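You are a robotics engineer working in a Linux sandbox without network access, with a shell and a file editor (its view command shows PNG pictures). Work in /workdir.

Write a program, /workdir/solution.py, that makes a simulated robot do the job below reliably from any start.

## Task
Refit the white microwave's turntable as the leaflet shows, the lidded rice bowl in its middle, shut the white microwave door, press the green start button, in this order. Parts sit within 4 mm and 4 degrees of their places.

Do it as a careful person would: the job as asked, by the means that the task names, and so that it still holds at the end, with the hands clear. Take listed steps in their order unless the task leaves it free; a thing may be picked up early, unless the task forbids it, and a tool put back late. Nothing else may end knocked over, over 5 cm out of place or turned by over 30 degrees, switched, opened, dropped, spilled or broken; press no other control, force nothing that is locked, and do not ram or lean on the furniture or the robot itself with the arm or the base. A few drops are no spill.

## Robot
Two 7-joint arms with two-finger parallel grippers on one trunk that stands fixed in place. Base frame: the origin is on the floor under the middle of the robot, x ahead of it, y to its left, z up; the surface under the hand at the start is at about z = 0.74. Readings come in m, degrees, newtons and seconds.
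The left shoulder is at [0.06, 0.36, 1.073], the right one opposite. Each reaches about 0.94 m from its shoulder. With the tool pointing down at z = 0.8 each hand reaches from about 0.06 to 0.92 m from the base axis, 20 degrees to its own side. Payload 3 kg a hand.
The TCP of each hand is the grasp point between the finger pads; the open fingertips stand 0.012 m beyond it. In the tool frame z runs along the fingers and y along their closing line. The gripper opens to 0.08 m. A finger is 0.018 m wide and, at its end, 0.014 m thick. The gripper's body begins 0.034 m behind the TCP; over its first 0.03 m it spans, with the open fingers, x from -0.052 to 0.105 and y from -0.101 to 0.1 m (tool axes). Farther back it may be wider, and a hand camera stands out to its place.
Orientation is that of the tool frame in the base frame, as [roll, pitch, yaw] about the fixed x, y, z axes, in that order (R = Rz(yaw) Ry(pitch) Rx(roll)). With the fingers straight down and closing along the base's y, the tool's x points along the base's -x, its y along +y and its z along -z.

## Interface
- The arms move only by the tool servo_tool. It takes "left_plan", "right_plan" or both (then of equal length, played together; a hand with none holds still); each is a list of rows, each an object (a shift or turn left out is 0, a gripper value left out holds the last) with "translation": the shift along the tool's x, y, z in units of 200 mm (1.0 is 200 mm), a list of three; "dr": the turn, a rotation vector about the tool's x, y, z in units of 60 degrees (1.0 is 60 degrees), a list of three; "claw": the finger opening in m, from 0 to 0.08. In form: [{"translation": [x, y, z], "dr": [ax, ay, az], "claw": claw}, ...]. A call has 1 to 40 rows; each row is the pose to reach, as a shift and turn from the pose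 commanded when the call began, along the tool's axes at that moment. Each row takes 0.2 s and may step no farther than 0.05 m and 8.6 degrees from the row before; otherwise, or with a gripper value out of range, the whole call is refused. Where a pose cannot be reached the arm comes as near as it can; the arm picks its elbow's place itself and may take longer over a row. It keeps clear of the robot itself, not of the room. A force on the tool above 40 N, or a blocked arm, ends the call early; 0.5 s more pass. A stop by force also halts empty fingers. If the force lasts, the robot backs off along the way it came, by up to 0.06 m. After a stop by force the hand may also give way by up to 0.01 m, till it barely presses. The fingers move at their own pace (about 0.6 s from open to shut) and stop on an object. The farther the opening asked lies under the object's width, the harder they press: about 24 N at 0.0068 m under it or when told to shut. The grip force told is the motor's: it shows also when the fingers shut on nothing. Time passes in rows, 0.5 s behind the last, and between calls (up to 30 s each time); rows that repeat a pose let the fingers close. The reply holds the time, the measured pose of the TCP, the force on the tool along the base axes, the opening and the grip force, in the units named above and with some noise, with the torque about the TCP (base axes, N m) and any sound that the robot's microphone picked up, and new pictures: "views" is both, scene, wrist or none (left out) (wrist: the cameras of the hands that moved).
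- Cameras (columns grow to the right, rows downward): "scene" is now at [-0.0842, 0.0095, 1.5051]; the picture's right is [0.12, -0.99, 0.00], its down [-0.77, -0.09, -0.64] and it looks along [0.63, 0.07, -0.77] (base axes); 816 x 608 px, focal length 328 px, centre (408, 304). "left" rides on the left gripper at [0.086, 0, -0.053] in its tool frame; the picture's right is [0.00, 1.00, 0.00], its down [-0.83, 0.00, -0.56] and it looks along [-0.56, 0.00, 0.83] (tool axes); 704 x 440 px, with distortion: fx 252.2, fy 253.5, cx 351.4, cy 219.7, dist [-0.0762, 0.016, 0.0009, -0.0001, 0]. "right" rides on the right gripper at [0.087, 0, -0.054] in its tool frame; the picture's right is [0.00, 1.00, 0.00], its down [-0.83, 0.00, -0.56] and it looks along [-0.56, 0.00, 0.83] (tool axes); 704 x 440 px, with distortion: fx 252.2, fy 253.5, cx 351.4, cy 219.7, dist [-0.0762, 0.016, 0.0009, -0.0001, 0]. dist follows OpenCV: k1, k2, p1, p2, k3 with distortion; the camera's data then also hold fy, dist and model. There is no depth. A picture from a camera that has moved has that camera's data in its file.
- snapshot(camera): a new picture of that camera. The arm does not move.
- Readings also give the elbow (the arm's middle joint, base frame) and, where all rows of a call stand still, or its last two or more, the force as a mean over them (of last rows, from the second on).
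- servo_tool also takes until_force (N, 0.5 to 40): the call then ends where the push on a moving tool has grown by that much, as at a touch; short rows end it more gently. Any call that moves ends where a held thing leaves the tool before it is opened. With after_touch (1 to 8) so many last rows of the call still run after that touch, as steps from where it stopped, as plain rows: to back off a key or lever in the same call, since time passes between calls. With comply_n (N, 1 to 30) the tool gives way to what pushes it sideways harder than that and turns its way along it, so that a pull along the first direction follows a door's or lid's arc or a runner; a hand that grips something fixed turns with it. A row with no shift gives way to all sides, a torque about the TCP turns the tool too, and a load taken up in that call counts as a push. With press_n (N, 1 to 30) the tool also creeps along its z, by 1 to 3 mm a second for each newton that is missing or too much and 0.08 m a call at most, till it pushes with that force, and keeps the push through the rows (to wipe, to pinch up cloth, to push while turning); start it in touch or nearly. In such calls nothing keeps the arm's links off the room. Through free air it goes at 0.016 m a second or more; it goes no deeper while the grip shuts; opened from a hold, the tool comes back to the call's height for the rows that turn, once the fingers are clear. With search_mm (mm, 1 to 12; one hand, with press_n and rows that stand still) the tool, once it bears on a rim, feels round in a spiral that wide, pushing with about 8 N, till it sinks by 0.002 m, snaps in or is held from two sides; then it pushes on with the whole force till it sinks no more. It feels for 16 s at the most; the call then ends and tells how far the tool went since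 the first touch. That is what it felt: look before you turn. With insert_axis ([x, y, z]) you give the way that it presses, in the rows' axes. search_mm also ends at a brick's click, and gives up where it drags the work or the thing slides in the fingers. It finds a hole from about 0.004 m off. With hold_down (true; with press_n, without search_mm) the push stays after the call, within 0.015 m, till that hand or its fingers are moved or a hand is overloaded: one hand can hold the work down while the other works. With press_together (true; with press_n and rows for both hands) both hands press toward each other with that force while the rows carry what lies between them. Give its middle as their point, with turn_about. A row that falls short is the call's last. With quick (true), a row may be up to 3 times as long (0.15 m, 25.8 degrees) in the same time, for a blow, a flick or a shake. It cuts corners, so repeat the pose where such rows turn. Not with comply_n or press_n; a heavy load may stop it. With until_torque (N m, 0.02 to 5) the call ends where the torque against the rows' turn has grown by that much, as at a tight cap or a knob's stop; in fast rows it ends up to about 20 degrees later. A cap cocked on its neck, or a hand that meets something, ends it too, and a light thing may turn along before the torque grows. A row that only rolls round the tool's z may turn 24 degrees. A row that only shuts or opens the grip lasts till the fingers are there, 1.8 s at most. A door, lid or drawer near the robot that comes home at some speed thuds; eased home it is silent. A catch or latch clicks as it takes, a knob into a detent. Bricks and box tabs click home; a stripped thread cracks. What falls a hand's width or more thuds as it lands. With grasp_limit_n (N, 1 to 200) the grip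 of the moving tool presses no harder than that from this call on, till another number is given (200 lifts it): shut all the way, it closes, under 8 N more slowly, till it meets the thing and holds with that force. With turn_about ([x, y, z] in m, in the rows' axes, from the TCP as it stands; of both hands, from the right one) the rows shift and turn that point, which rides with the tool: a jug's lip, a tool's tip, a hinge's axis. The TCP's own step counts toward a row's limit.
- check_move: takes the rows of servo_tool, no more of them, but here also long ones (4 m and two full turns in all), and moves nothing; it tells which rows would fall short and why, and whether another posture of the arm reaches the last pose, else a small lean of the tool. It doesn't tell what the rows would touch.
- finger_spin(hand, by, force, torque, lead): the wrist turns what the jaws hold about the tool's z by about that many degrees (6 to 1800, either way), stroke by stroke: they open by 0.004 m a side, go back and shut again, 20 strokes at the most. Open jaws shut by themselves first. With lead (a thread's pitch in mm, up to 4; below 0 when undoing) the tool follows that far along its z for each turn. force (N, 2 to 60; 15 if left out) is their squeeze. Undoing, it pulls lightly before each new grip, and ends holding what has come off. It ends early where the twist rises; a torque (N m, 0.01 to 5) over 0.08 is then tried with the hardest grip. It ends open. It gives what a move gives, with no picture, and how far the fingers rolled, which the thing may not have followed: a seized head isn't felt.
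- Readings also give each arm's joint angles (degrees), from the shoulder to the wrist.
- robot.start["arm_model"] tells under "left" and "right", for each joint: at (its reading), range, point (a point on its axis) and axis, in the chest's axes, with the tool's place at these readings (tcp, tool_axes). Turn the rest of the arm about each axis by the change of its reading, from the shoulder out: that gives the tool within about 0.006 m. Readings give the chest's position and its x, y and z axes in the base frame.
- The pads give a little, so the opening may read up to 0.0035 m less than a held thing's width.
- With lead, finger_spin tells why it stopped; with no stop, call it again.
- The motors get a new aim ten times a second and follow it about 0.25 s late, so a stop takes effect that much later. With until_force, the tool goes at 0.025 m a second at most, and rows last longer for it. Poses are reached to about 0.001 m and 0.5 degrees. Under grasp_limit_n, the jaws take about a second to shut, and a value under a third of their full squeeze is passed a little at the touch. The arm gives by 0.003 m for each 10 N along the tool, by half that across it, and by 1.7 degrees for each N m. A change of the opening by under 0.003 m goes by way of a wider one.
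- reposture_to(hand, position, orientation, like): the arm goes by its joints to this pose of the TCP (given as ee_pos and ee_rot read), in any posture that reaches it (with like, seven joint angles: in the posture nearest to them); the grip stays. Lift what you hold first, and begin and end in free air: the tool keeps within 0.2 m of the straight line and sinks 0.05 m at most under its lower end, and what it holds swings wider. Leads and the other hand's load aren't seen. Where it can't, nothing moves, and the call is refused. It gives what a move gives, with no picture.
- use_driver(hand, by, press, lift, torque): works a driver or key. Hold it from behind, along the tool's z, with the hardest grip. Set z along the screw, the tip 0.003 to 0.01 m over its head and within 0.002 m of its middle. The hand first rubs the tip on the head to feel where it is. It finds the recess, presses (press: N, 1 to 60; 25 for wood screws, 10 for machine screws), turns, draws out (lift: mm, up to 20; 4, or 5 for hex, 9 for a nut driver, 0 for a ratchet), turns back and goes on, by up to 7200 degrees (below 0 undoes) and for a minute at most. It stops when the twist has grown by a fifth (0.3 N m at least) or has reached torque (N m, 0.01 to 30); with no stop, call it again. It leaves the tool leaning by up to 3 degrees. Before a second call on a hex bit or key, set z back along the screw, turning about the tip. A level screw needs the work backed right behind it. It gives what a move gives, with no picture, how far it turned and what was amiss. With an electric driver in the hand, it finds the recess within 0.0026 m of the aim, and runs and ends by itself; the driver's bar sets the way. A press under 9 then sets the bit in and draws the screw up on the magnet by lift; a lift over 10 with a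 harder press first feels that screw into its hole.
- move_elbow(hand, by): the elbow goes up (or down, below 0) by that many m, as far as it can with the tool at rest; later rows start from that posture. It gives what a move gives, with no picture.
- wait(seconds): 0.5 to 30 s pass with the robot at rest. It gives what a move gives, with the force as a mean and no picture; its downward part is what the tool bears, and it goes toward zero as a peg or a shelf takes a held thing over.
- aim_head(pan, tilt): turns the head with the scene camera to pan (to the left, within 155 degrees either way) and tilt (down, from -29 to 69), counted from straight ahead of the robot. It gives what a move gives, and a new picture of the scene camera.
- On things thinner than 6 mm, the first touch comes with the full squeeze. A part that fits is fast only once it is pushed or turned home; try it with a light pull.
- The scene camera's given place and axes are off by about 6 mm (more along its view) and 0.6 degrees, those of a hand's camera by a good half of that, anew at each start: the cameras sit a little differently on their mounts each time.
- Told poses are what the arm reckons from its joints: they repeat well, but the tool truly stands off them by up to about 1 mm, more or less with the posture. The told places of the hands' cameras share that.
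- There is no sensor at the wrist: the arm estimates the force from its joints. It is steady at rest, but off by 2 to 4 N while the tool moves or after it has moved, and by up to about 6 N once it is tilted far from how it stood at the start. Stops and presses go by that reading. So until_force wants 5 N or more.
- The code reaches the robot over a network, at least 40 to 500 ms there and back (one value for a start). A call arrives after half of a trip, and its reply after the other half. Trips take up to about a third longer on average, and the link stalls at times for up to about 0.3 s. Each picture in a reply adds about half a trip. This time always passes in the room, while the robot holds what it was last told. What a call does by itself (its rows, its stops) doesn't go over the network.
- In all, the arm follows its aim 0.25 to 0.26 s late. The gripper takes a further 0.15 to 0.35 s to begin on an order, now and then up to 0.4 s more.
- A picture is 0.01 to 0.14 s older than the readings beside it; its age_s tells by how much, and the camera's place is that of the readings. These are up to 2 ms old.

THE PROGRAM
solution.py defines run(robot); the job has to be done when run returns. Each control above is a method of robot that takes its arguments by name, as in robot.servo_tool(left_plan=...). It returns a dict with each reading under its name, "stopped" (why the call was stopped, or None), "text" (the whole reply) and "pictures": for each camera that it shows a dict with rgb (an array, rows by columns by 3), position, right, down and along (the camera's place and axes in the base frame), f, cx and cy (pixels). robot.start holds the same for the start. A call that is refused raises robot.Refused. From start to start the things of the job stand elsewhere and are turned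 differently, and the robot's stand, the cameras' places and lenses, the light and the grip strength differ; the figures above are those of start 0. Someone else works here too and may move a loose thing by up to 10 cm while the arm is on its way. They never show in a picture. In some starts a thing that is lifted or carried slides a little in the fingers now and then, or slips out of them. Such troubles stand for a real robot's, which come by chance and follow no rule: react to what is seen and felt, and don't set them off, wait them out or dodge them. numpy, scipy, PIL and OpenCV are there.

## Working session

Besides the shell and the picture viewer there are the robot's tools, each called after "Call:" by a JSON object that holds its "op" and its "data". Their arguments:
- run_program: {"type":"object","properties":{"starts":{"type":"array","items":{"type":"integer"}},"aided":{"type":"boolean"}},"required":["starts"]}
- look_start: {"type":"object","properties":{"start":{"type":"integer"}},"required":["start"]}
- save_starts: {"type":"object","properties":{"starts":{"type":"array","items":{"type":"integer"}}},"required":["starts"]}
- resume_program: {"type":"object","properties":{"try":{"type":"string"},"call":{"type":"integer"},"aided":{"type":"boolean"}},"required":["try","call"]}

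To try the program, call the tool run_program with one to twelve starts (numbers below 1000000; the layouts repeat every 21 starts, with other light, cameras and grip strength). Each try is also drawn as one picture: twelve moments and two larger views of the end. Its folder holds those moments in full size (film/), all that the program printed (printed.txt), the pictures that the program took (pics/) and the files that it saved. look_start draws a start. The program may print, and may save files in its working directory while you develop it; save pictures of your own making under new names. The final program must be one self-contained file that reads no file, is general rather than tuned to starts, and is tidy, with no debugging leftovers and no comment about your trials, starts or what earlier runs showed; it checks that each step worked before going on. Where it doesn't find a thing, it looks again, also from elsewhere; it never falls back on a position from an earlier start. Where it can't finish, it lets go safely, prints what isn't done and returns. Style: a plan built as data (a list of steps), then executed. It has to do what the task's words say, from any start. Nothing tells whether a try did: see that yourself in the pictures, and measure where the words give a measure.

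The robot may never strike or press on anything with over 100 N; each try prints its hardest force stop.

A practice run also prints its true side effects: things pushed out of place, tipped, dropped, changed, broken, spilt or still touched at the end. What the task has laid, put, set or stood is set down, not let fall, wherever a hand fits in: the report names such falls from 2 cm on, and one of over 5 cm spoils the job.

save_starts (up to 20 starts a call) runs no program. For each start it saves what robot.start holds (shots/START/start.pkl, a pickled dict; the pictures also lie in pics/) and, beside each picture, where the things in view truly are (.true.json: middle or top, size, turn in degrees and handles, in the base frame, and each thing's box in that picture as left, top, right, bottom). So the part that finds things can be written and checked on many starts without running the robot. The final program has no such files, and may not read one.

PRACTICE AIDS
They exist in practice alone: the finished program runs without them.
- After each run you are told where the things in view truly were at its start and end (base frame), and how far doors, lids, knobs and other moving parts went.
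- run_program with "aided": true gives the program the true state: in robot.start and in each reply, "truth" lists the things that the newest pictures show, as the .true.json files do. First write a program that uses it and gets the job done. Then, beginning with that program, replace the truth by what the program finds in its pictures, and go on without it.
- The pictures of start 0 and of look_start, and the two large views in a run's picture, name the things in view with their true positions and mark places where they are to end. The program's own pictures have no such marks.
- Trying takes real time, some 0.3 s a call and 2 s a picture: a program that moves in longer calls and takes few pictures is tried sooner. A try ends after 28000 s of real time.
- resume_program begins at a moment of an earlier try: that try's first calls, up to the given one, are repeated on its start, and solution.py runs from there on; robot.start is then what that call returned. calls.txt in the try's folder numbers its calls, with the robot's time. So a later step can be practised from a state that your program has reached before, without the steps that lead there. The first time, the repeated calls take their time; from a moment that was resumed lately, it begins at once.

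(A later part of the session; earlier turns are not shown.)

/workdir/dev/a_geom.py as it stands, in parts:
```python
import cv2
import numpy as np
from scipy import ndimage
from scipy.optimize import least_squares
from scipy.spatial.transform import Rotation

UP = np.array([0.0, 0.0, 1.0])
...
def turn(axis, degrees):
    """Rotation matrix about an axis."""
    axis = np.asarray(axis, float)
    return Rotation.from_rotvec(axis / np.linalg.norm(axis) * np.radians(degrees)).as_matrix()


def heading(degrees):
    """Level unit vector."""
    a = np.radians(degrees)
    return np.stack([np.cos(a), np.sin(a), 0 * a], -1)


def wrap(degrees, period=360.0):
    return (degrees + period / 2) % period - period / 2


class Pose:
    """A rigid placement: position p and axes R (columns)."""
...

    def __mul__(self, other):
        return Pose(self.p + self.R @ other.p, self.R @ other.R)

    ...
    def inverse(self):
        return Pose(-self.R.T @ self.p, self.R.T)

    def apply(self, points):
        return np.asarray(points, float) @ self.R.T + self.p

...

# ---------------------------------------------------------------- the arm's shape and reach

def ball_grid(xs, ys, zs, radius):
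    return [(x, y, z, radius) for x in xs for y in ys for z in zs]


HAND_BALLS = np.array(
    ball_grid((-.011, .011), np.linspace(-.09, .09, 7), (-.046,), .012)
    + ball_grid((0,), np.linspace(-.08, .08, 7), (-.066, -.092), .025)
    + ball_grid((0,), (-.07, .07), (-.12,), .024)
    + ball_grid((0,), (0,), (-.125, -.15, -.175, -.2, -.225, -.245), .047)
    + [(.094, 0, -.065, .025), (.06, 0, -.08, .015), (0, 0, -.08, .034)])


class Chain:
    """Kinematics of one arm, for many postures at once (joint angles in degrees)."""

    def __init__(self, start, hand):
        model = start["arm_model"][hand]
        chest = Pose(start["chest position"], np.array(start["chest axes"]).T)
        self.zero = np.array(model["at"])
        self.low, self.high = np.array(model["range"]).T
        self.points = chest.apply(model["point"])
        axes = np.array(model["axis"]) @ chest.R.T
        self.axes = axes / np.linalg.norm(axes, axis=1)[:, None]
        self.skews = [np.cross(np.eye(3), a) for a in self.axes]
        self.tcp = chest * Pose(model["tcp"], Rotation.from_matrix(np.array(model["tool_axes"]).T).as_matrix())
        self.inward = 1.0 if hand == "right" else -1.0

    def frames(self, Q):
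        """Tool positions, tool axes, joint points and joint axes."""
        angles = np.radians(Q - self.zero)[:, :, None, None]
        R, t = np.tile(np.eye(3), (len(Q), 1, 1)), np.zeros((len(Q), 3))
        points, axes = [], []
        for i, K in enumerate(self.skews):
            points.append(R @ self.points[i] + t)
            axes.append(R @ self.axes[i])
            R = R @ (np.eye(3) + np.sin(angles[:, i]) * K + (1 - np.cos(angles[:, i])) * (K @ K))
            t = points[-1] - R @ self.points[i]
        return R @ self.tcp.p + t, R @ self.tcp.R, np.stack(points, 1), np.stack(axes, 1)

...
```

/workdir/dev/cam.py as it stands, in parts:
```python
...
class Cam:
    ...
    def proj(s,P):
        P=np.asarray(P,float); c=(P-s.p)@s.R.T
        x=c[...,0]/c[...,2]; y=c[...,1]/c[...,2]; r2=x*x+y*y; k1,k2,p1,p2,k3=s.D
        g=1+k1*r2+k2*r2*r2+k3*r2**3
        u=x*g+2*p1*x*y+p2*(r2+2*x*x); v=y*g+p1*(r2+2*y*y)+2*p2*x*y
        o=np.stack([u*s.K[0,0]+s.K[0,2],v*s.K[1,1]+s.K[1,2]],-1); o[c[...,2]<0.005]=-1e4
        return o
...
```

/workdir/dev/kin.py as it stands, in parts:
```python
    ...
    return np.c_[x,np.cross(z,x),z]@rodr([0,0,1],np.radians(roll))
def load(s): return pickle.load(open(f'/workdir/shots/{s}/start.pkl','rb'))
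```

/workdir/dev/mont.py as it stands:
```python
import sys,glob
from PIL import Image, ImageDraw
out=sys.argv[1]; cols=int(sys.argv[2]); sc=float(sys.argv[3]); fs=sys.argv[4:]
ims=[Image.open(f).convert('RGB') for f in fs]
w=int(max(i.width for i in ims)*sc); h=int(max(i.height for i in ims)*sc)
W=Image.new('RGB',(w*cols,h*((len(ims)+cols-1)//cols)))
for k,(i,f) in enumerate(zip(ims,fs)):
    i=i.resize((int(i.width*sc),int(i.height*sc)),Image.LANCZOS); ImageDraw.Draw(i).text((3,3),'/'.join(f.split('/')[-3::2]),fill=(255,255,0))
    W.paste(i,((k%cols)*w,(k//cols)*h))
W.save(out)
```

```bash
cd /workdir; ls runs/009_start2 runs/009_start2/pics; python3 dev/mont.py /tmp/m1.png 3 0.9 runs/009_start{2,5,14}/pics/*left.png runs/009_start{2,5,14}/pics/*right.png; cat layouts.txt | head -50
```

```text
runs/009_start2:
calls.txt
film
film.png
pics
printed.txt
solution.py

runs/009_start2/pics:
000_left.json
000_left.png
000_right.json
000_right.png
000_scene.json
000_scene.png
005_left.json
005_left.png
005_right.json
005_right.png
005_scene.json
005_scene.png
== 0 [0.6052, 0.295, 1.1216] [0.539, -0.182, 1.061] [-0.0, 0.0, 1.0729] [6.8, 50.4] 328.0 252.2
    roller ring [0.498, 0.214, 0.747] [0.175, 0.183, 0.014] -86.0 [0.74, 0.754]    
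    small glass turntable [0.643, -0.276, 0.784] [0.245, 0.245, 0.022] -85.0 [0.773, 0.795]    
    bowl of lemon rice [0.442, 0.026, 0.767] [0.121, 0.121, 0.055] -90.0 [0.74, 0.795]    
    splatter lid [0.525, -0.112, 0.758] [0.128, 0.128, 0.036] -85.0 [0.74, 0.776]    
    drive coupler [0.513, 0.175, 0.746] [0.035, 0.032, 0.012] -93.0 [0.74, 0.752]    
    white microwave door [0.402, 0.315, 0.89]    [[0.265, 0.364, 0.89]] [0.57, 0.328, 0.88] [0.0, 0.0, -1.0] 90.0
    green start button [0.566, -0.085, 0.812]    [[0.562, -0.085, 0.812]]  [1.0, 0.0, 0.0] -0.0
    white microwave time dial [0.559, -0.063, 0.89]    [[0.556, -0.063, 0.89]] [0.568, -0.063, 0.89] [1.0, 0.0, 0.0] 0.0
    turntable leaflet [0.717, 0.105, 1.153] [0.42, 0.193, 0.265] -90.0 [1.02, 1.285]    
    red stop button [0.566, -0.041, 0.812]    [[0.562, -0.041, 0.812]]  [1.0, 0.0, 0.0] -0.0
    drying stand [0.643, -0.276, 0.76] [0.122, 0.124, 0.04] -85.0 [0.74, 0.78]    
== 1 [0.6053, 0.2498, 1.1225] [0.5962, -0.2311, 1.1131] [0.0, 0.0001, 1.0729] [6.0, 50.2] 334.5 252.2
    roller ring [0.495, 0.232, 0.747] [0.175, 0.183, 0.014] -84.0 [0.74, 0.754]    
    small glass turntable [0.638, -0.291, 0.784] [0.245, 0.245, 0.022] -93.0 [0.773, 0.795]    
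    bowl of lemon rice [0.442, 0.026, 0.767] [0.121, 0.121, 0.055] -90.0 [0.74, 0.795]    
    splatter lid [0.544, -0.112, 0.758] [0.128, 0.128, 0.036] -93.0 [0.74, 0.776]    
    drive coupler [0.533, 0.124, 0.746] [0.035, 0.032, 0.012] -86.0 [0.74, 0.752]    
    white microwave door [0.402, 0.315, 0.89]    [[0.265, 0.364, 0.89]] [0.57, 0.328, 0.88] [0.0, 0.0, -1.0] 90.0
    green start button [0.566, -0.085, 0.812]    [[0.562, -0.085, 0.812]]  [1.0, 0.0, 0.0] -0.0
    turntable leaflet [0.766, 0.098, 1.153] [0.42, 0.193, 0.265] -93.0 [1.02, 1.285]    
    white microwave time dial [0.559, -0.063, 0.89]    [[0.556, -0.063, 0.89]] [0.568, -0.063, 0.89] [1.0, 0.0, 0.0] 0.0
    red stop button [0.566, -0.041, 0.812]    [[0.562, -0.041, 0.812]]  [1.0, 0.0, 0.0] -0.0
    drying stand [0.638, -0.291, 0.76] [0.122, 0.124, 0.04] -93.0 [0.74, 0.78]    
== 2 [0.4943, 0.2625, 1.1168] [0.4869, -0.1872, 1.0368] [-0.0002, 0.0, 1.0731] [-1.7, 50.1] 332.5 252.2
    roller ring [0.539, 0.183, 0.747] [0.175, 0.183, 0.014] -85.0 [0.74, 0.754]    
    small glass turntable [0.673, -0.325, 0.784] [0.245, 0.245, 0.022] -84.0 [0.773, 0.795]    
    bowl of lemon rice [0.492, -0.024, 0.767] [0.121, 0.121, 0.055] -90.0 [0.74, 0.795]    
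    splatter lid [0.553, -0.163, 0.758] [0.128, 0.128, 0.036] -84.0 [0.74, 0.776]    
    drive coupler [0.559, 0.186, 0.746] [0.035, 0.032, 0.012] -98.0 [0.74, 0.752]    
    white microwave door [0.452, 0.265, 0.89]    [[0.315, 0.314, 0.89]] [0.62, 0.278, 0.88] [0.0, 0.0, -1.0] 90.0
    green start button [0.616, -0.135, 0.812]    [[0.612, -0.135, 0.812]]  [1.0, 0.0, 0.0] -0.0
    white microwave time dial [0.609, -0.113, 0.89]    [[0.606, -0.113, 0.89]] [0.618, -0.113, 0.89] [1.0, 0.0, 0.0] 0.0
    red stop button [0.616, -0.091, 0.812]    [[0.612, -0.091, 0.812]]  [1.0, 0.0, 0.0] -0.0
    turntable leaflet [0.792, 0.049, 1.153] [0.42, 0.193, 0.265] -91.0 [1.02, 1.285]    
    drying stand [0.673, -0.325, 0.76] [0.122, 0.124, 0.04] -84.0 [0.74, 0.78]    
== 3 [0.614, 0.253, 1.0677] [0.5603, -0.2195, 1.0531] [0.0001, 0.0001, 1.073] [1.6, 48.7] 423.4 252.2
    roller ring [0.524, 0.179, 0.747] [0.175, 0.183, 0.014] -78.0 [0.74, 0.754]    
    small glass turntable [0.67, -0.351, 0.784] [0.245, 0.245, 0.022] -97.0 [0.773, 0.795]    
    bowl of lemon rice [0.492, -0.024, 0.767] [0.121, 0.121, 0.055] -90.0 [0.74, 0.795]    
    splatter lid [0.589, -0.165, 0.758] [0.128, 0.128, 0.036] -97.0 [0.74, 0.776]    
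    drive coupler [0.613, 0.028, 0.746] [0.035, 0.032, 0.012] -92.0 [0.74, 0.752]    
    white microwave door [0.452, 0.265, 0.89]    [[0.315, 0.314, 0.89]] [0.62, 0.278, 0.88] [0.0, 0.0, -1.0] 90.0
    green start button [0.616, -0.135, 0.812]    [[0.612, -0.135, 0.812]]  [1.0, 0.0, 0.0] -0.0
    white microwave time dial [0.609, -0.113, 0.89]    [[0.606, -0.113, 0.89]] [0.618, -0.113, 0.89] [1.0, 0.0, 0.0] 0.0
    turntable leaflet [0.767, 0.055, 1.153] [0.42, 0.193, 0.265] -90.0 [1.02, 1.285]    
    red stop button [0.616, -0.091, 0.812]    [[0.612, -0.091, 0.812]]  [1.0, 0.0, 0.0] -0.0
    drying stand [0.67, -0.351, 0.76] [0.122, 0.124, 0.04] -97.0 [0.74, 0.78]    
== 4 [0.4638, 0.1424, 1.0254] [0.4934, -0.2636, 1.0643] [-0.0001, 0.0001, 1.073] [-0.8, 50.4] 402.8 252.2
    roller ring [0.552, 0.161, 0.747] [0.175, 0.183, 0.014] -84.0 [0.74, 0.754]    
```

View /workdir/start0/pics/000_scene.png

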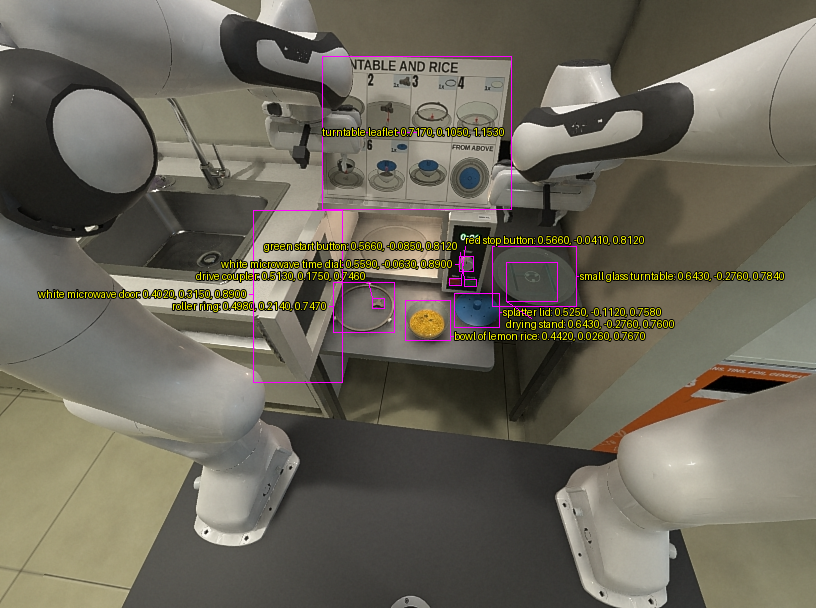

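```bash
cd /workdir; python3 dev/mont.py /tmp/m1.png 2 1.0 runs/009_start{2,5,14}/pics/005_{left,right}.png
```

```text
(no output)
```

View /tmp/m1.png

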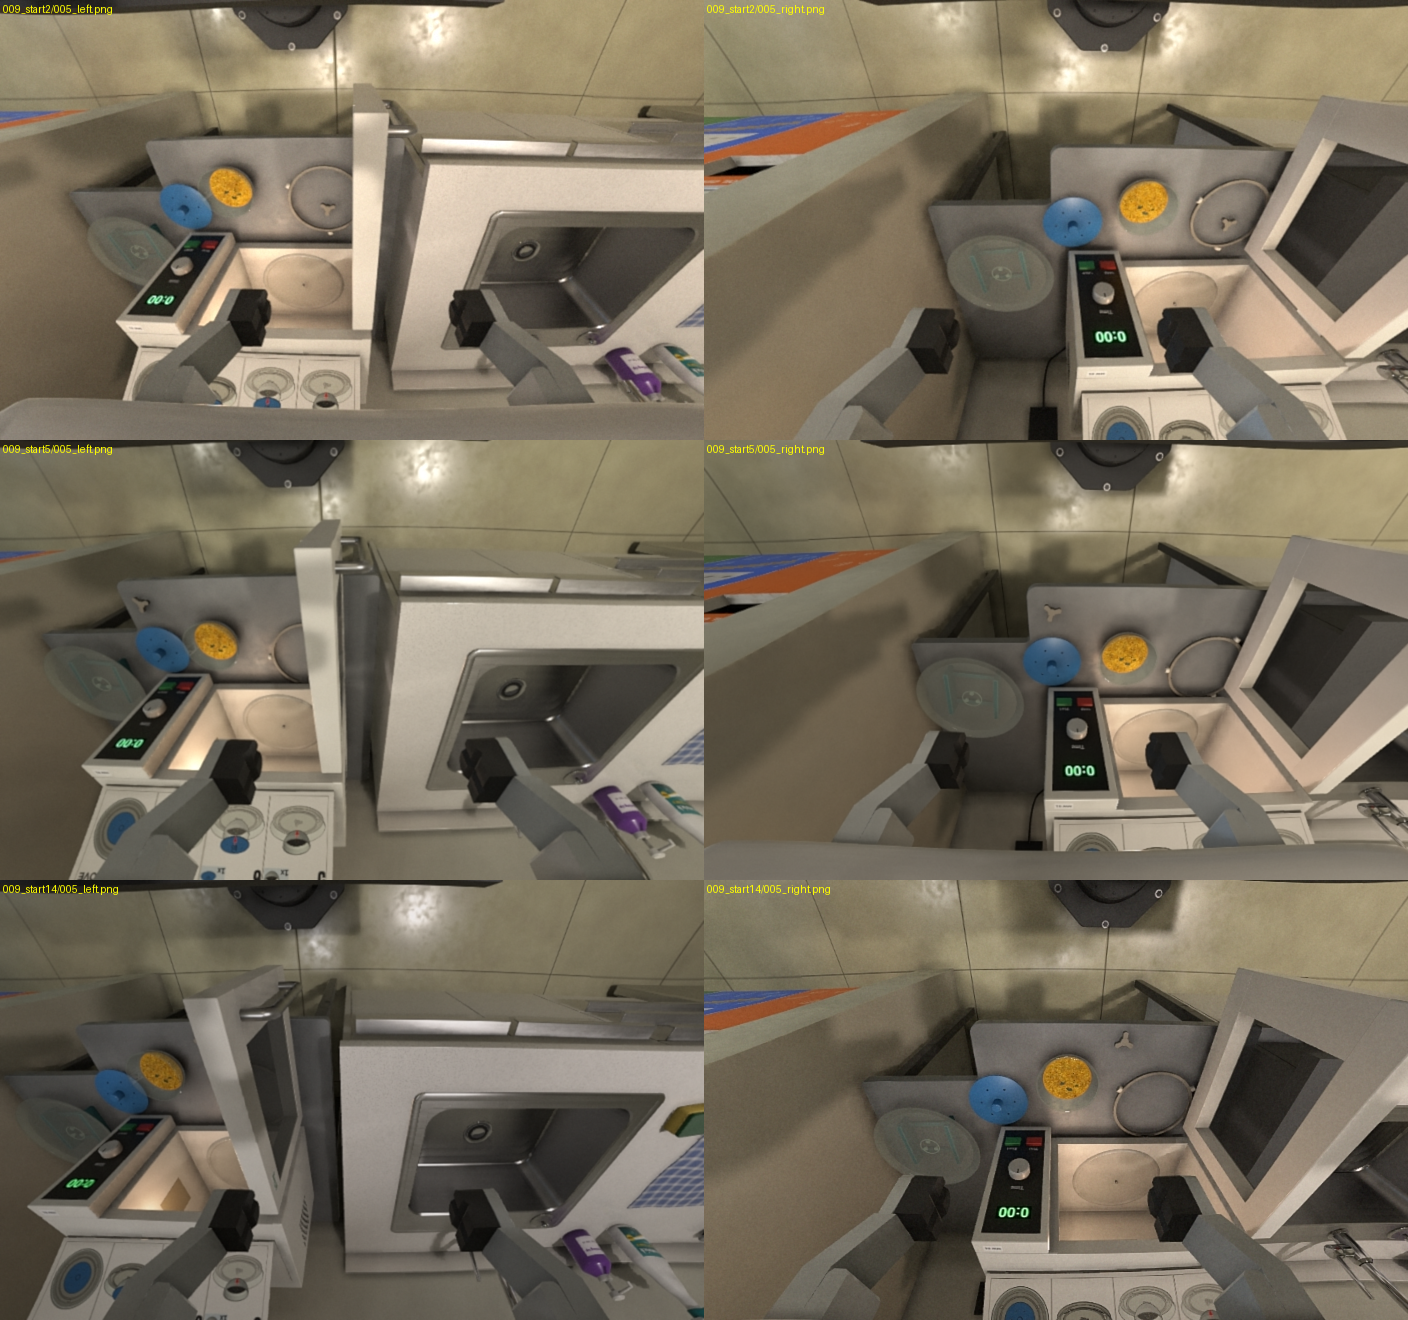

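```bash
cd /workdir
cat > dev/t7.py <<'E'
import sys; sys.path.insert(0,'dev')
from a_geom import *
from cam import *
from kin import load
rows=[]
for s in (0,1,3,5,15):
  st=load(s); row=[]
  for h in ('left','right'):
    c=Cam(st['pictures'][h]); T=Pose(st[h+'_ee_pos'],Rotation.from_euler('xyz',st[h+'_ee_rot'],degrees=True).as_matrix())
    print(s,h,T.inverse().apply(c.p),(c.R@T.R)[2],st[h+'_opening'])
    for sg in (-1,1):
      a=np.arange(-.02,.02,.000125)
      P=np.stack(np.broadcast_arrays(.009,sg*.047+a[None,:],-a[:,None]),-1)
      uv=c.proj(T.apply(P)).astype(np.float32)
      im=cv2.remap(c.rgb,uv[...,0],uv[...,1],cv2.INTER_CUBIC); im=(255*(im/255.)**.6).astype(np.uint8)
      for y,z in ((.04,.012),(.054,.012),(.04,-.0055),(.054,-.0055)):
        cv2.circle(im,(int((sg*y-sg*.047+.02)/.000125),int((.02-z)/.000125)),2,(255,0,0),-1)
      row.append(im)
  rows.append(np.hstack(row))
Image.fromarray(np.vstack(rows)[:,:]).resize((1024,1280)).save('/tmp/a.png')
E
python3 dev/t7.py
```

```text
0 left [ 0.0872 -0.0005 -0.053 ] [-0.5627  0.0017  0.8266] 0.08
0 right [ 0.0868 -0.0006 -0.0544] [-0.5623  0.0023  0.8269] 0.08
1 left [ 0.0857  0.0001 -0.0534] [-0.5618 -0.      0.8272] 0.0799
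1 right [ 0.0863  0.0004 -0.0537] [-0.562  -0.0012  0.8271] 0.0799
3 left [ 0.0869  0.0015 -0.0532] [-0.5614  0.0007  0.8276] 0.08
3 right [ 0.087   0.0004 -0.0541] [-0.5622  0.0007  0.827 ] 0.08
5 left [ 0.087   0.0012 -0.0533] [-0.5633  0.0001  0.8262] 0.08
5 right [ 0.0869  0.0003 -0.0544] [-0.5631  0.0004  0.8264] 0.08
15 left [ 0.0861 -0.0008 -0.0533] [-0.562   0.0001  0.8271] 0.08
15 right [ 0.0863 -0.0001 -0.0542] [-0.5615  0.0009  0.8275] 0.08
```

View /tmp/a.png

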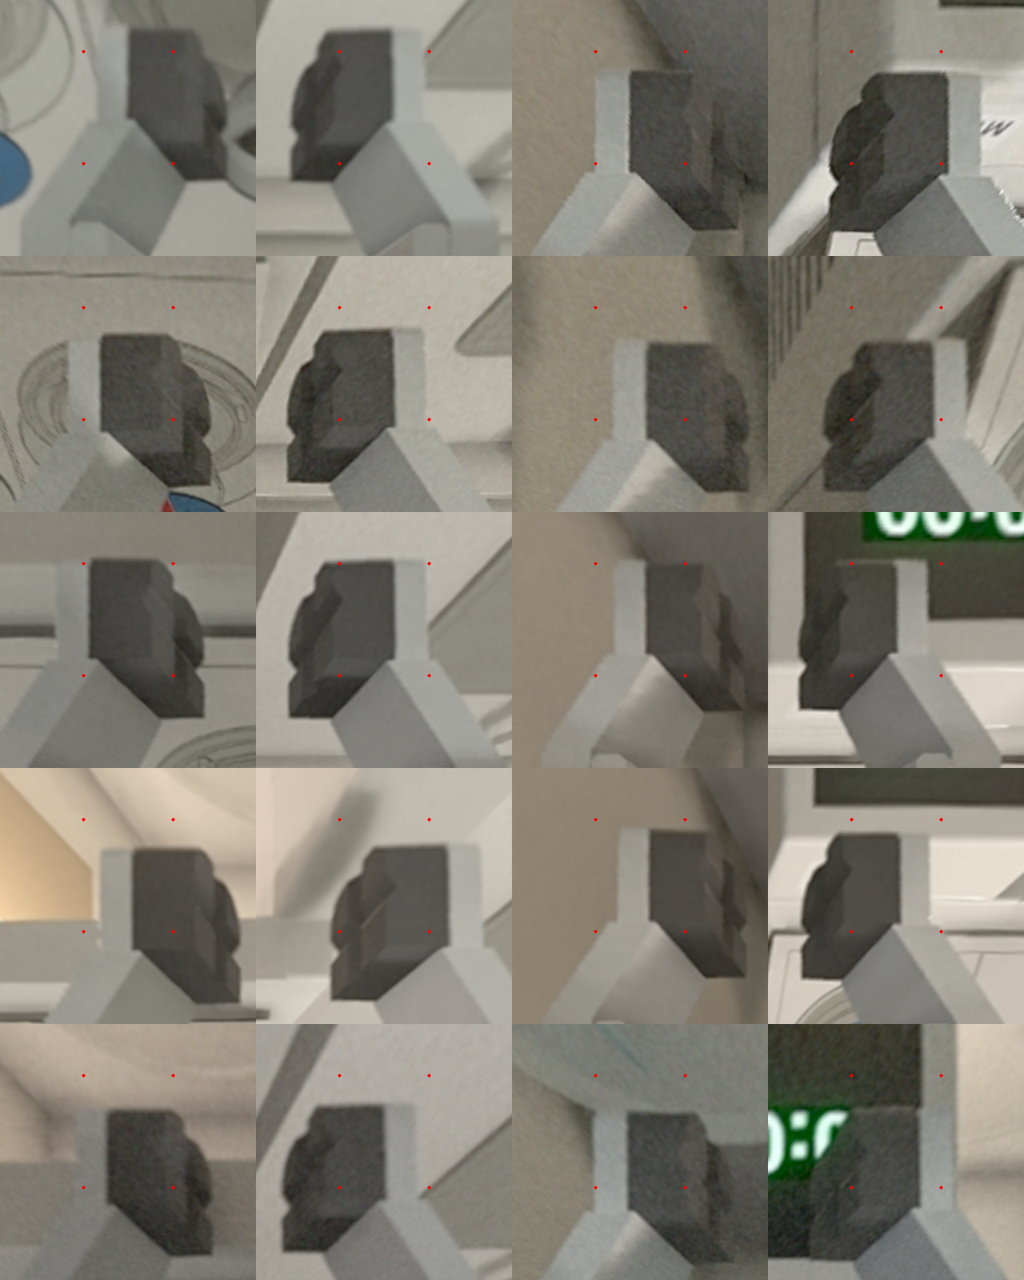

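```bash
cd /workdir; mkdir -p dev/old; cp dev/a_geom.py dev/x2.py dev/old/; python3 - <<'E'
import re
s=open('dev/a_geom.py').read()
head=s[:s.index("# ---------------------------------------------------------------- the arm's shape")]
head=head.replace("from scipy import ndimage\nfrom scipy.optimize import least_squares\n","").replace("import cv2\n","from dataclasses import dataclass\nfrom itertools import product\n\nimport cv2\n")
body='''# ---------------------------------------------------------------- the arm's shape and reach

def ball_grid(xs, ys, zs, radius):
    return [(x, y, z, radius) for x, y, z in product(xs, ys, zs)]


HAND_BALLS = np.array(
    ball_grid((-.011, .011), np.linspace(-.09, .09, 7), (-.046,), .012)
    + ball_grid((0,), np.linspace(-.08, .08, 7), (-.066, -.092), .025)
    + ball_grid((0,), (-.07, .07), (-.12,), .024)
    + ball_grid((0,), (0,), (-.125, -.15, -.175, -.2, -.225, -.245), .047)
    + [(.094, 0, -.065, .025), (.06, 0, -.08, .015), (0, 0, -.08, .034)])


def finger_balls(opening):
    sides = np.array([-1, 1])
    return np.array(ball_grid((0,), sides * (opening / 2 + .006), (.003,), .009)
                    + ball_grid((0,), sides * (opening / 2 + .015), (-.022,), .012))


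def carried(balls, p, R):
    """Balls (x, y, z, radius) of a body, at many of its placements."""
    centres = p[:, None] + balls[:, :3] @ R.transpose(0, 2, 1)
    return np.concatenate([centres, np.broadcast_to(balls[:, 3:], (len(p), len(balls), 1))], 2)


class Chain:
    """Kinematics of one arm, for many postures at once (joint angles in degrees)."""

    def __init__(self, model, chest, inward):
        self.zero = np.array(model["at"])
        self.low, self.high = np.array(model["range"]).T
        self.points = chest.apply(model["point"])
        axes = np.array(model["axis"]) @ chest.R.T
        self.axes = axes / np.linalg.norm(axes, axis=1)[:, None]
        self.skews = [np.cross(np.eye(3), a) for a in self.axes]
        self.tcp = chest * Pose.from_axes(model["tcp"], model["tool_axes"])
        self.inward = inward

    def frames(self, Q):
        """Tool positions, tool axes, joint points and joint axes."""
        angles = np.radians(Q - self.zero)[:, :, None, None]
        R, t = np.tile(np.eye(3), (len(Q), 1, 1)), np.zeros((len(Q), 3))
        points, axes = [], []
        for i, K in enumerate(self.skews):
            points.append(R @ self.points[i] + t)
            axes.append(R @ self.axes[i])
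            R = R @ (np.eye(3) + np.sin(angles[:, i]) * K + (1 - np.cos(angles[:, i])) * (K @ K))
            t = points[-1] - R @ self.points[i]
        return R @ self.tcp.p + t, R @ self.tcp.R, np.stack(points, 1), np.stack(axes, 1)

    def pose(self, q):
        p, R, _, _ = self.frames(np.array([q], float))
        return Pose(p[0], R[0])

    def approach(self, Q, goal, rounds):
        """Least-motion steps toward a pose, as the arm itself takes them; gives postures and misses."""
        for _ in range(rounds):
            p, R, points, axes = self.frames(Q)
            error = np.c_[goal.p - p, Rotation.from_matrix(goal.R @ R.transpose(0, 2, 1)).as_rotvec()]
            Jt = np.concatenate([np.cross(axes, p[:, None] - points), axes], 2)
            step = (Jt @ np.linalg.solve(Jt.transpose(0, 2, 1) @ Jt + 1e-5 * np.eye(6), error[..., None]))[..., 0]
            Q = Q + np.degrees(step / np.maximum(1, np.abs(step).max(1) / 0.4)[:, None])
        return Q, np.linalg.norm(error, axis=1)

    def slack(self, Q):
        """Degrees left to the nearest joint limit."""
        return np.minimum(Q - self.low, self.high - Q).min(-1)

    def postures(self, goal, count=120):
        """A spread of elbow-up postures that reach a pose."""
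        seeds = np.random.default_rng(0).uniform([-60, -20, -100, 50, -160, -25, -200],
                                                 [120, 90, 100, 150, 160, 70, 110], (count, 7))
        Q, miss = self.approach(seeds, goal, 25)
        Q[:, 6] = wrap(Q[:, 6] + 45) - 45
        Q = Q[(miss < 1e-3) & (self.slack(Q) > 1.5) & (np.abs(Q[:, 2]) < 125)]
        return Q[np.unique(np.round(Q / 10), axis=0, return_index=True)[1]]

    def links(self, Q):
        """Balls that cover the arm from the upper arm to the wrist."""
        _, _, points, axes = self.frames(Q)
        elbow, wrist, fore = points[:, 3], points[:, 5], axes[:, 4] * self.inward
        across, side = axes[:, 3], axes[:, 5] * self.inward
        balls = [(elbow + across * s, .065) for s in (-.05, .05)]
        balls += [((points[:, 1] + 3 * points[:, 2]) / 4, .07)]
        balls += [(wrist - fore * back + side * out, radius) for back, out, radius in (
            (.33, 0, .06), (.27, 0, .06), (.22, 0, .06), (.18, .04, .055), (.13, .075, .038),
            (.09, .085, .036), (.05, .085, .04), (0, .08, .05), (0, .04, .052), (0, -.01, .052))]
        return np.stack([np.c_[centres, np.full(len(Q), radius)] for centres, radius in balls], 1)
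'''
head=head.replace('''    def __mul__(self, other):''','''    @staticmethod
    def from_axes(p, axes):
        return Pose(p, Rotation.from_matrix(np.transpose(axes)).as_matrix())

    def __mul__(self, other):''')
open('dev/a_geom.py','w').write(head+body)
E
cat > dev/b_view.py <<'E'


# ---------------------------------------------------------------- matching outlines to pictures

def line(*corners, step=0.004):
    """An outline is an array of short segments; this one runs through the corners."""
    points = [np.array(corners[0], float)]
    for corner in corners[1:]:
        count = int(np.ceil(np.linalg.norm(corner - points[-1]) / step))
        points += list(np.linspace(points[-1], corner, count + 1)[1:])
    return np.stack([points[:-1], points[1:]], 1)


def circle(radius, z, count=48, centre=(0, 0)):
    points = radius * heading(np.linspace(0, 360, count + 1)) + (*centre, z)
    return np.stack([points[:-1], points[1:]], 1)


def threefold(outline):
    return np.concatenate([outline @ turn(UP, a).T for a in (0, 120, 240)])


def nudged(pose, offsets):
    """Positions and axes of a pose after each offset: a shift, and a turn vector in degrees."""
    return pose.p + offsets[:, :3], Rotation.from_rotvec(offsets[:, 3:], degrees=True).as_matrix() @ pose.R


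TINTS = {"blue": (-1, 0, 1), "yellow": (.5, .5, -1), "green": (-1, 1, 0)}


class View:
    """A picture with its camera's pose (x right, y down, z ahead)."""

    def __init__(self, picture, camera):
        self.rgb = np.asarray(picture["rgb"], np.float32)
        self.camera = camera
        self.focal = np.float32([picture["f"], picture.get("fy", picture["f"])])
        self.centre = np.float32([picture["cx"], picture["cy"]])
        self.distortion = [float(k) for k in picture.get("dist", [0] * 5)]
        self.fields = {}

    def project(self, points):
        local = np.float32((points - self.camera.p) @ self.camera.R)
        depth = np.maximum(local[..., 2], 1e-3)
        x, y = local[..., 0] / depth, local[..., 1] / depth
        k1, k2, p1, p2, k3 = self.distortion
        r2 = np.minimum(x * x + y * y, 9)
        gain = 1 + r2 * (k1 + r2 * (k2 + r2 * k3)) + 2 * p1 * y + 2 * p2 * x
        return np.stack([x * gain + p2 * r2, y * gain + p1 * r2], -1) * self.focal + self.centre

    def tint(self, name):
        """How strongly each pixel leans to a colour, whatever its brightness."""
        return self.rgb @ np.float32(TINTS[name]) / (self.rgb.max(2) + 15)

    def edges(self, tint, blur):
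        """Edge strength (0 to 1) at each pixel, as a vector at twice the edge's angle."""
        if (tint, blur) not in self.fields:
            image = np.clip(self.tint(tint), .0, .6) if tint else np.sqrt(self.rgb + 8)
            image = cv2.GaussianBlur(image, (0, 0), blur)
            gx, gy = (np.atleast_3d(cv2.Scharr(image, -1, i, 1 - i)) / 32 for i in (1, 0))
            doubled = np.dstack([(gy * gy - gx * gx).sum(2), (-2 * gx * gy).sum(2)])
            size = np.sqrt(np.linalg.norm(doubled, axis=2, keepdims=True)) + 1e-6
            self.fields[tint, blur] = doubled / (size * (size + (.03 / blur if tint else 2 * np.median(size))))
        return self.fields[tint, blur]

    def trace(self, segments):
        """Middles and unit directions of segments in the picture."""
        ends = self.project(segments)
        along = ends[..., 1, :] - ends[..., 0, :]
        return ends.mean(-2), along / (np.linalg.norm(along, axis=-1, keepdims=True) + 1e-9)

    def support(self, pixels, along, tint, blur):
        """How well the picture's edges at these pixels run in these directions, from -1 to 1."""
        field = sample(self.edges(tint, blur), pixels)
        u, v = along[..., 0], along[..., 1]
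        return field[..., 0] * (u * u - v * v) + field[..., 1] * 2 * u * v

    def scores(self, outline, pose, offsets, tint=None, blur=1.0):
        """Mean support of an outline at each offset from a pose."""
        means = []
        for first in range(0, len(offsets), 2000):
            p, R = nudged(pose, offsets[first:first + 2000])
            points = p[:, None] + outline.reshape(-1, 3) @ R.transpose(0, 2, 1)
            means.append(self.support(*self.trace(points.reshape(len(p), -1, 2, 3)), tint, blur).mean(1))
        return np.concatenate(means)

    def pulls(self, outline, pose, spread, reach, tint):
        """Per segment: pixels to the edge nearby, that edge's strength, and pixels moved by each spread."""
        pixels, along = self.trace(pose.apply(outline))
        normal = along[:, ::-1] * (1, -1)
        steps = np.linspace(-reach, reach, 41)
        probes = pixels[:, None] + steps[:, None] * normal[:, None]
        strength = np.maximum(self.support(probes, along[:, None], tint, 1.0), 1e-3)
        strength = strength / (1 - .9 * strength)
        peak = steps[np.argmax(strength / (1 + (steps / reach) ** 2), 1)]
        weights = strength ** 3 * (np.abs(steps - peak[:, None]) < 1.2)
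        p, R = nudged(pose, np.diag(spread) / 10)
        moved = np.array([self.trace(Pose(*placed).apply(outline))[0] for placed in zip(p, R)])
        return (weights @ steps / weights.sum(1), np.minimum(strength.max(1), 1),
                ((moved - pixels) * normal).sum(2).T * 10)


def sample(image, pixels):
    return cv2.remap(image, np.float32(pixels), None, cv2.INTER_LINEAR)


def settle(view, outline, pose, spread, tint=None, reaches=(5, 4, 3, 2.5, 2, 2)):
    """Draws an outline onto the edges near it, as far as the spread (m, degrees) makes likely."""
    spread, x, fitted = np.array(spread, float), np.zeros(6), pose
    for reach in reaches:
        gaps, strength, J = view.pulls(outline, fitted, spread, reach, tint)
        step = np.zeros(6)
        for _ in range(4):
            weights = strength ** 2 / (1 + ((gaps - J @ step) / (reach / 4)) ** 2)
            step = np.linalg.solve(J.T * weights @ J + np.eye(6), J.T * weights @ gaps - x)
        x = x + step
        p, R = nudged(pose, np.array([x * spread]))
        fitted = Pose(p[0], R[0])
    return fitted, view.scores(outline, fitted, np.zeros((1, 6)), tint)[0]


def search(view, outline, pose, offsets, spread, tint=None, blur=1.5, tries=4):
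    """Settles an outline from the most promising offsets; gives the best pose and its score."""
    scores, fits = view.scores(outline, pose, offsets, tint, blur), []
    for _ in range(tries):
        best = offsets[[np.argmax(scores)]]
        p, R = nudged(pose, best)
        fits.append(settle(view, outline, Pose(p[0], R[0]), spread, tint, (3, 2.5, 2, 2, 2)))
        scores[(np.abs(offsets - best) <= spread).all(1)] = -1
    return max(fits, key=lambda fit: fit[1])


def grid(**spans):
    """Offsets on a grid; each of x, y, z, roll, pitch, yaw may be given as (half range, step)."""
    axes = [spans.get(name, (0, 1)) for name in ("x", "y", "z", "roll", "pitch", "yaw")]
    values = [np.arange(-round(half / step), round(half / step) + 1) * step for half, step in axes]
    return np.stack(np.meshgrid(*values), -1).reshape(-1, 6).astype(float)
E
python3 - <<'E'
import sys; sys.path.insert(0,'/workdir/dev')
from kin import load
import json,glob
st=load(0); print(st['arm_model']['left']['range'],st['arm_model']['right']['range'])
print({k:v for k,v in st['pictures']['left'].items() if k!='rgb'})
print(open('/workdir/runs/008_start1/calls.txt').read()[:1500])
print(sorted(glob.glob('/workdir/runs/008_start1/pics/*'))[:14])
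print(open(sorted(glob.glob('/workdir/runs/008_start1/pics/*right.json'))[2]).read())
print(open(glob.glob('/workdir/shots/0/pics/*scene.true.json')[0]).read()[:1500])
E
grep -E "bowl" /workdir/layouts.txt | awk '{print $NF,$(NF-1)}' | sort | uniq -c
```

```text
[[-164.0, 164.0], [-99.0, 99.0], [-164.0, 164.0], [6.0, 174.0], [-164.0, 164.0], [-33.0, 179.0], [-209.0, 119.0]] [[-164.0, 164.0], [-99.0, 99.0], [-164.0, 164.0], [6.0, 174.0], [-164.0, 164.0], [-33.0, 179.0], [-209.0, 119.0]]
{'position': array([0.518 , 0.2945, 1.1746]), 'right': array([-2.e-03,  1.e+00,  6.e-04]), 'down': array([0.8266, 0.0013, 0.5627]), 'along': array([ 0.5627,  0.0017, -0.8266]), 'f': 252.2, 'cx': 351.4, 'cy': 219.7, 'fy': 253.5, 'dist': array([-0.0762,  0.016 ,  0.0009, -0.0001,  0.    ]), 'model': 'radial', 'age_s': 0.024}
1 2.7 s servo_tool
2 5.2 s servo_tool
3 8.8 s reposture_to
4 10.5 s servo_tool
5 11.9 s servo_tool
6 12.1 s snapshot
7 14.0 s servo_tool
8 20.0 s servo_tool
9 20.2 s snapshot
10 21.6 s servo_tool
11 23.3 s servo_tool
12 23.6 s snapshot
13 24.9 s servo_tool
14 28.0 s servo_tool
15 29.8 s servo_tool
16 30.0 s snapshot
17 31.1 s servo_tool
18 31.3 s snapshot
19 33.8 s servo_tool
20 37.2 s servo_tool
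21 38.8 s servo_tool
22 40.3 s servo_tool
23 42.3 s servo_tool
24 43.4 s servo_tool
25 44.6 s wait
26 46.1 s servo_tool
27 47.2 s servo_tool
28 47.5 s snapshot
29 49.6 s servo_tool
30 51.9 s servo_tool
31 52.1 s snapshot

['/workdir/runs/008_start1/pics/000_left.json', '/workdir/runs/008_start1/pics/000_left.png', '/workdir/runs/008_start1/pics/000_right.json', '/workdir/runs/008_start1/pics/000_right.png', '/workdir/runs/008_start1/pics/000_scene.json', '/workdir/runs/008_start1/pics/000_scene.png', '/workdir/runs/008_start1/pics/008_left.json', '/workdir/runs/008_start1/pics/008_left.png', '/workdir/runs/008_start1/pics/012_right.json', '/workdir/runs/008_start1/pics/012_right.png', '/workdir/runs/008_start1/pics/015_right.json', '/workdir/runs/008_start1/pics/015_right.png', '/workdir/runs/008_start1/pics/020_left.json', '/workdir/runs/008_start1/pics/020_left.png']
{"position": [0.5581, -0.1115, 0.8928], "right": [0.0027, -1.0, -0.0015], "down": [-0.9999, -0.0028, -0.0135], "along": [0.0135, 0.0015, -0.9999], "f": 252.2, "cx": 351.4, "cy": 219.7, "fy": 253.5, "dist": [-0.0762, 0.016, 0.0009, -0.0001, 0], "model": "radial", "age_s": 0.042}
{"time_s": 0.0, "things": [{"name": "roller ring", "centre": [0.498, 0.214, 0.747], "size": [0.175, 0.183, 0.014], "yaw": -86.0, "tilt": 0, "foot_top_z": [0.74, 0.754], "box": [333, 282, 394, 332]}, {"name": "small glass turntable", "centre": [0.643, -0.276, 0.784], "size": [0.245, 0.245, 0.022], "yaw": -85.0, "tilt": 0, "foot_top_z": [0.773, 0.795], "box": [492, 246, 576, 306]}, {"name": "bowl of lemon rice", "centre": [0.442, 0.026, 0.767], "size": [0.121, 0.121, 0.055], "yaw": -90.0, "tilt": 0, "foot_top_z": [0.74, 0.795], "box": [405, 300, 450, 340]}, {"name": "splatter lid", "centre": [0.525, -0.112, 0.758], "size": [0.128, 0.128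, 0.036], "yaw": -85.0, "tilt": 0, "foot_top_z": [0.74, 0.776], "box": [454, 293, 499, 327]}, {"name": "drive coupler", "centre": [0.513, 0.175, 0.746], "size": [0.035, 0.032, 0.012], "yaw": -93.0, "tilt": 0, "foot_top_z": [0.74, 0.752], "box": [372, 298, 384, 308]}, {"name": "white microwave door", "centre": [0.402, 0.315, 0.89], "handles": [[0.265, 0.364, 0.89]], "moves": "turns", "axis": [0.0, 0.0, -1.0], "pivot": [0.57, 0.328, 0.88], "now": 90.0, "shut_open": [0.0, 90.0], "box": [253, 210, 342, 382]}, {"name": "green start button", "centre": [0.566, -0.085, 0.812], "handles": [[0.562, -0.085, 0.812]], "moves": "slides", "axis": [1.0, 0.0, 0.0], "now": -0.0, "shut_open": [0.0, 0.003], "box": [464, 279, 476, 286]}, {"name": "white microwave time dial", "centre": [0.559, -0.063, 0.89], "handles": [[0.556, -0.063, 0.89]], "moves": "turns", "axis"
      5 0.795] [0.74,
```

```bash
cd /workdir; cat > dev/lib.py <<'E'
import sys,os,json,glob,pickle,re
from PIL import Image
D='/workdir/dev/'
exec(''.join(open(f).read() for f in sorted(glob.glob(D+'[a-h]_*.py'))))
np.set_printoptions(precision=4,suppress=True,linewidth=200)
def load(s): return pickle.load(open(f'/workdir/shots/{s}/start.pkl','rb'))
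def truth(s):
    o={}
    for f in glob.glob(f'/workdir/shots/{s%21}/pics/*.true.json'):
        for t in json.load(open(f))['things']: o[t['name']]=t
    return o
def shaft(s): return np.array(truth(s)['white microwave door']['pivot'])*[1,1,0]+[.161,-.168,0]
def pic(f):
    f=f.replace('.png',''); d=json.load(open(f+'.json')); d['rgb']=np.array(Image.open(f+'.png').convert('RGB')); return d
def campose(d): return Pose.from_axes(d['position'],[d['right'],d['down'],d['along']])
def toolpose(st,h): return Pose(st[h+'_ee_pos'],Rotation.from_euler('xyz',st[h+'_ee_rot'],degrees=True).as_matrix())
def draw(view,items,zoom=3,pad=25,gamma=.8,size=None):
    pts=[view.project(p.apply(o)).mean(1) for o,p in items]
    H,W=view.rgb.shape[:2]
    lo=np.clip(pts[0].min(0)-pad,0,[W-20,H-20]).astype(int); hi=np.clip(pts[0].max(0)+pad,lo+20,[W,H]).astype(int)
    if size: zoom=min(size[0]/(hi-lo)[0],size[1]/(hi-lo)[1])
    im=view.rgb[lo[1]:hi[1],lo[0]:hi[0]]; im=(255*np.clip(im/np.percentile(im,99.8),0,1)**gamma).astype(np.uint8)
    im=cv2.resize(im,None,fx=zoom,fy=zoom,interpolation=cv2.INTER_CUBIC)
    for P,c in zip(pts,[(255,0,0),(0,255,0),(0,0,255),(255,0,255),(0,255,255),(255,255,0)]*3):
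        for u in (P-lo+.5)*zoom-.5:
            if np.abs(u).max()<5000: cv2.circle(im,(int(round(u[0])),int(round(u[1]))),1,c,-1)
    return im
def ortho(view,o,a,b,na,nb,res):
    P=np.array(o)+np.arange(na)[None,:,None]*res*np.array(a)+np.arange(nb)[:,None,None]*res*np.array(b)
    return cv2.remap(view.rgb,view.project(P),None,cv2.INTER_CUBIC).clip(0,255).astype(np.uint8)
def sheet(ims,cols,out='/tmp/a.png',labels=None):
    h=max(i.shape[0] for i in ims); w=max(i.shape[1] for i in ims)
    S=np.zeros((h*-(-len(ims)//cols),w*cols,3),np.uint8)
    for k,i in enumerate(ims):
        S[k//cols*h:k//cols*h+i.shape[0],k%cols*w:k%cols*w+i.shape[1]]=i
        if labels: cv2.putText(S,str(labels[k]),(k%cols*w+3,k//cols*h+13),0,.45,(255,255,0),1)
    Image.fromarray(S).save(out)
E
cat > dev/t8.py <<'E'
from lib import *
def pads(o):
    one=np.concatenate([line((.009,o/2+.0095,-.002),(.009,o/2+.0095,.011),step=.001),
       line((.008,o/2+.0085,-.0035),(-.007,o/2+.0085,-.0035),step=.001),
       line((.009,o/2+.002,.012),(.009,o/2+.0085,.012),step=.001)])
    return np.concatenate([one,one*(1,-1,1)])
def calib(d,T):
    v=View(d,T.inverse()*campose(d))
    P,sc=search(v,pads(.08),Pose([0,0,0]),grid(x=(.008,.0007),y=(.008,.0007),z=(.008,.0007)),[.003]*3+[.4]*3,blur=2.0,tries=2)
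    return v,P,sc
if __name__=='__main__':
  ims=[];X=[]
  for s in range(23):
    st=load(s)
    for h in ('left','right'):
        v,P,sc=calib(st['pictures'][h],toolpose(st,h))
        X.append(np.r_[P.p*1e3,Rotation.from_matrix(P.R).as_rotvec(degrees=True),sc])
        if s in(0,15): ims.append(draw(v,[(pads(.08),P)],zoom=3.5,pad=12))
  X=np.array(X); print(X.mean(0),X.std(0),X.min(0),X.max(0),sep='\n'); sheet(ims,1)
E
cd dev; time python3 t8.py
```

```text
[-0.3789  0.3492 -2.4472  0.0144  0.0219  0.0006  0.8992]
[2.7848 1.925  4.171  0.1551 0.0369 0.1207 0.0278]
[-7.1115 -3.4232 -9.3653 -0.2111 -0.0733 -0.3629  0.8292]
[5.3361 5.085  8.6746 0.4392 0.0802 0.2083 0.9427]
real	0m12.514s
user	0m12.344s
sys	0m0.392s
```

View /tmp/a.png

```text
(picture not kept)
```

```bash
cd /workdir/dev; cat > t9.py <<'E'
from lib import *
from t8 import calib
ims=[]
for s in (2,14):
    st=load(s); _,P,_=calib(st['pictures']['right'],toolpose(st,'right'))
    mount=toolpose(st,'right').inverse()*campose(st['pictures']['right'])
    d=pic(f'/workdir/runs/009_start{s}/pics/005_right'); T=campose(d)*mount.inverse()
    v=View(d,T*P.inverse()*mount+(-shaft(s)))
    for x in (-.163,-.131):
        im=ortho(v,(x,.2,1.04),(0,-1,0),(0,0,-1),715,430,.0007)
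        for y in (.168,.151,-.151,-.169,-.28):
            for z in (.76,.782,1.0,1.02): cv2.circle(im,(round((.2-y)/.0007),round((1.04-z)/.0007)),2,(255,0,0),-1)
        ims.append(im)
sheet(ims,2)
E
python3 t9.py
```

```text
(no output)
```

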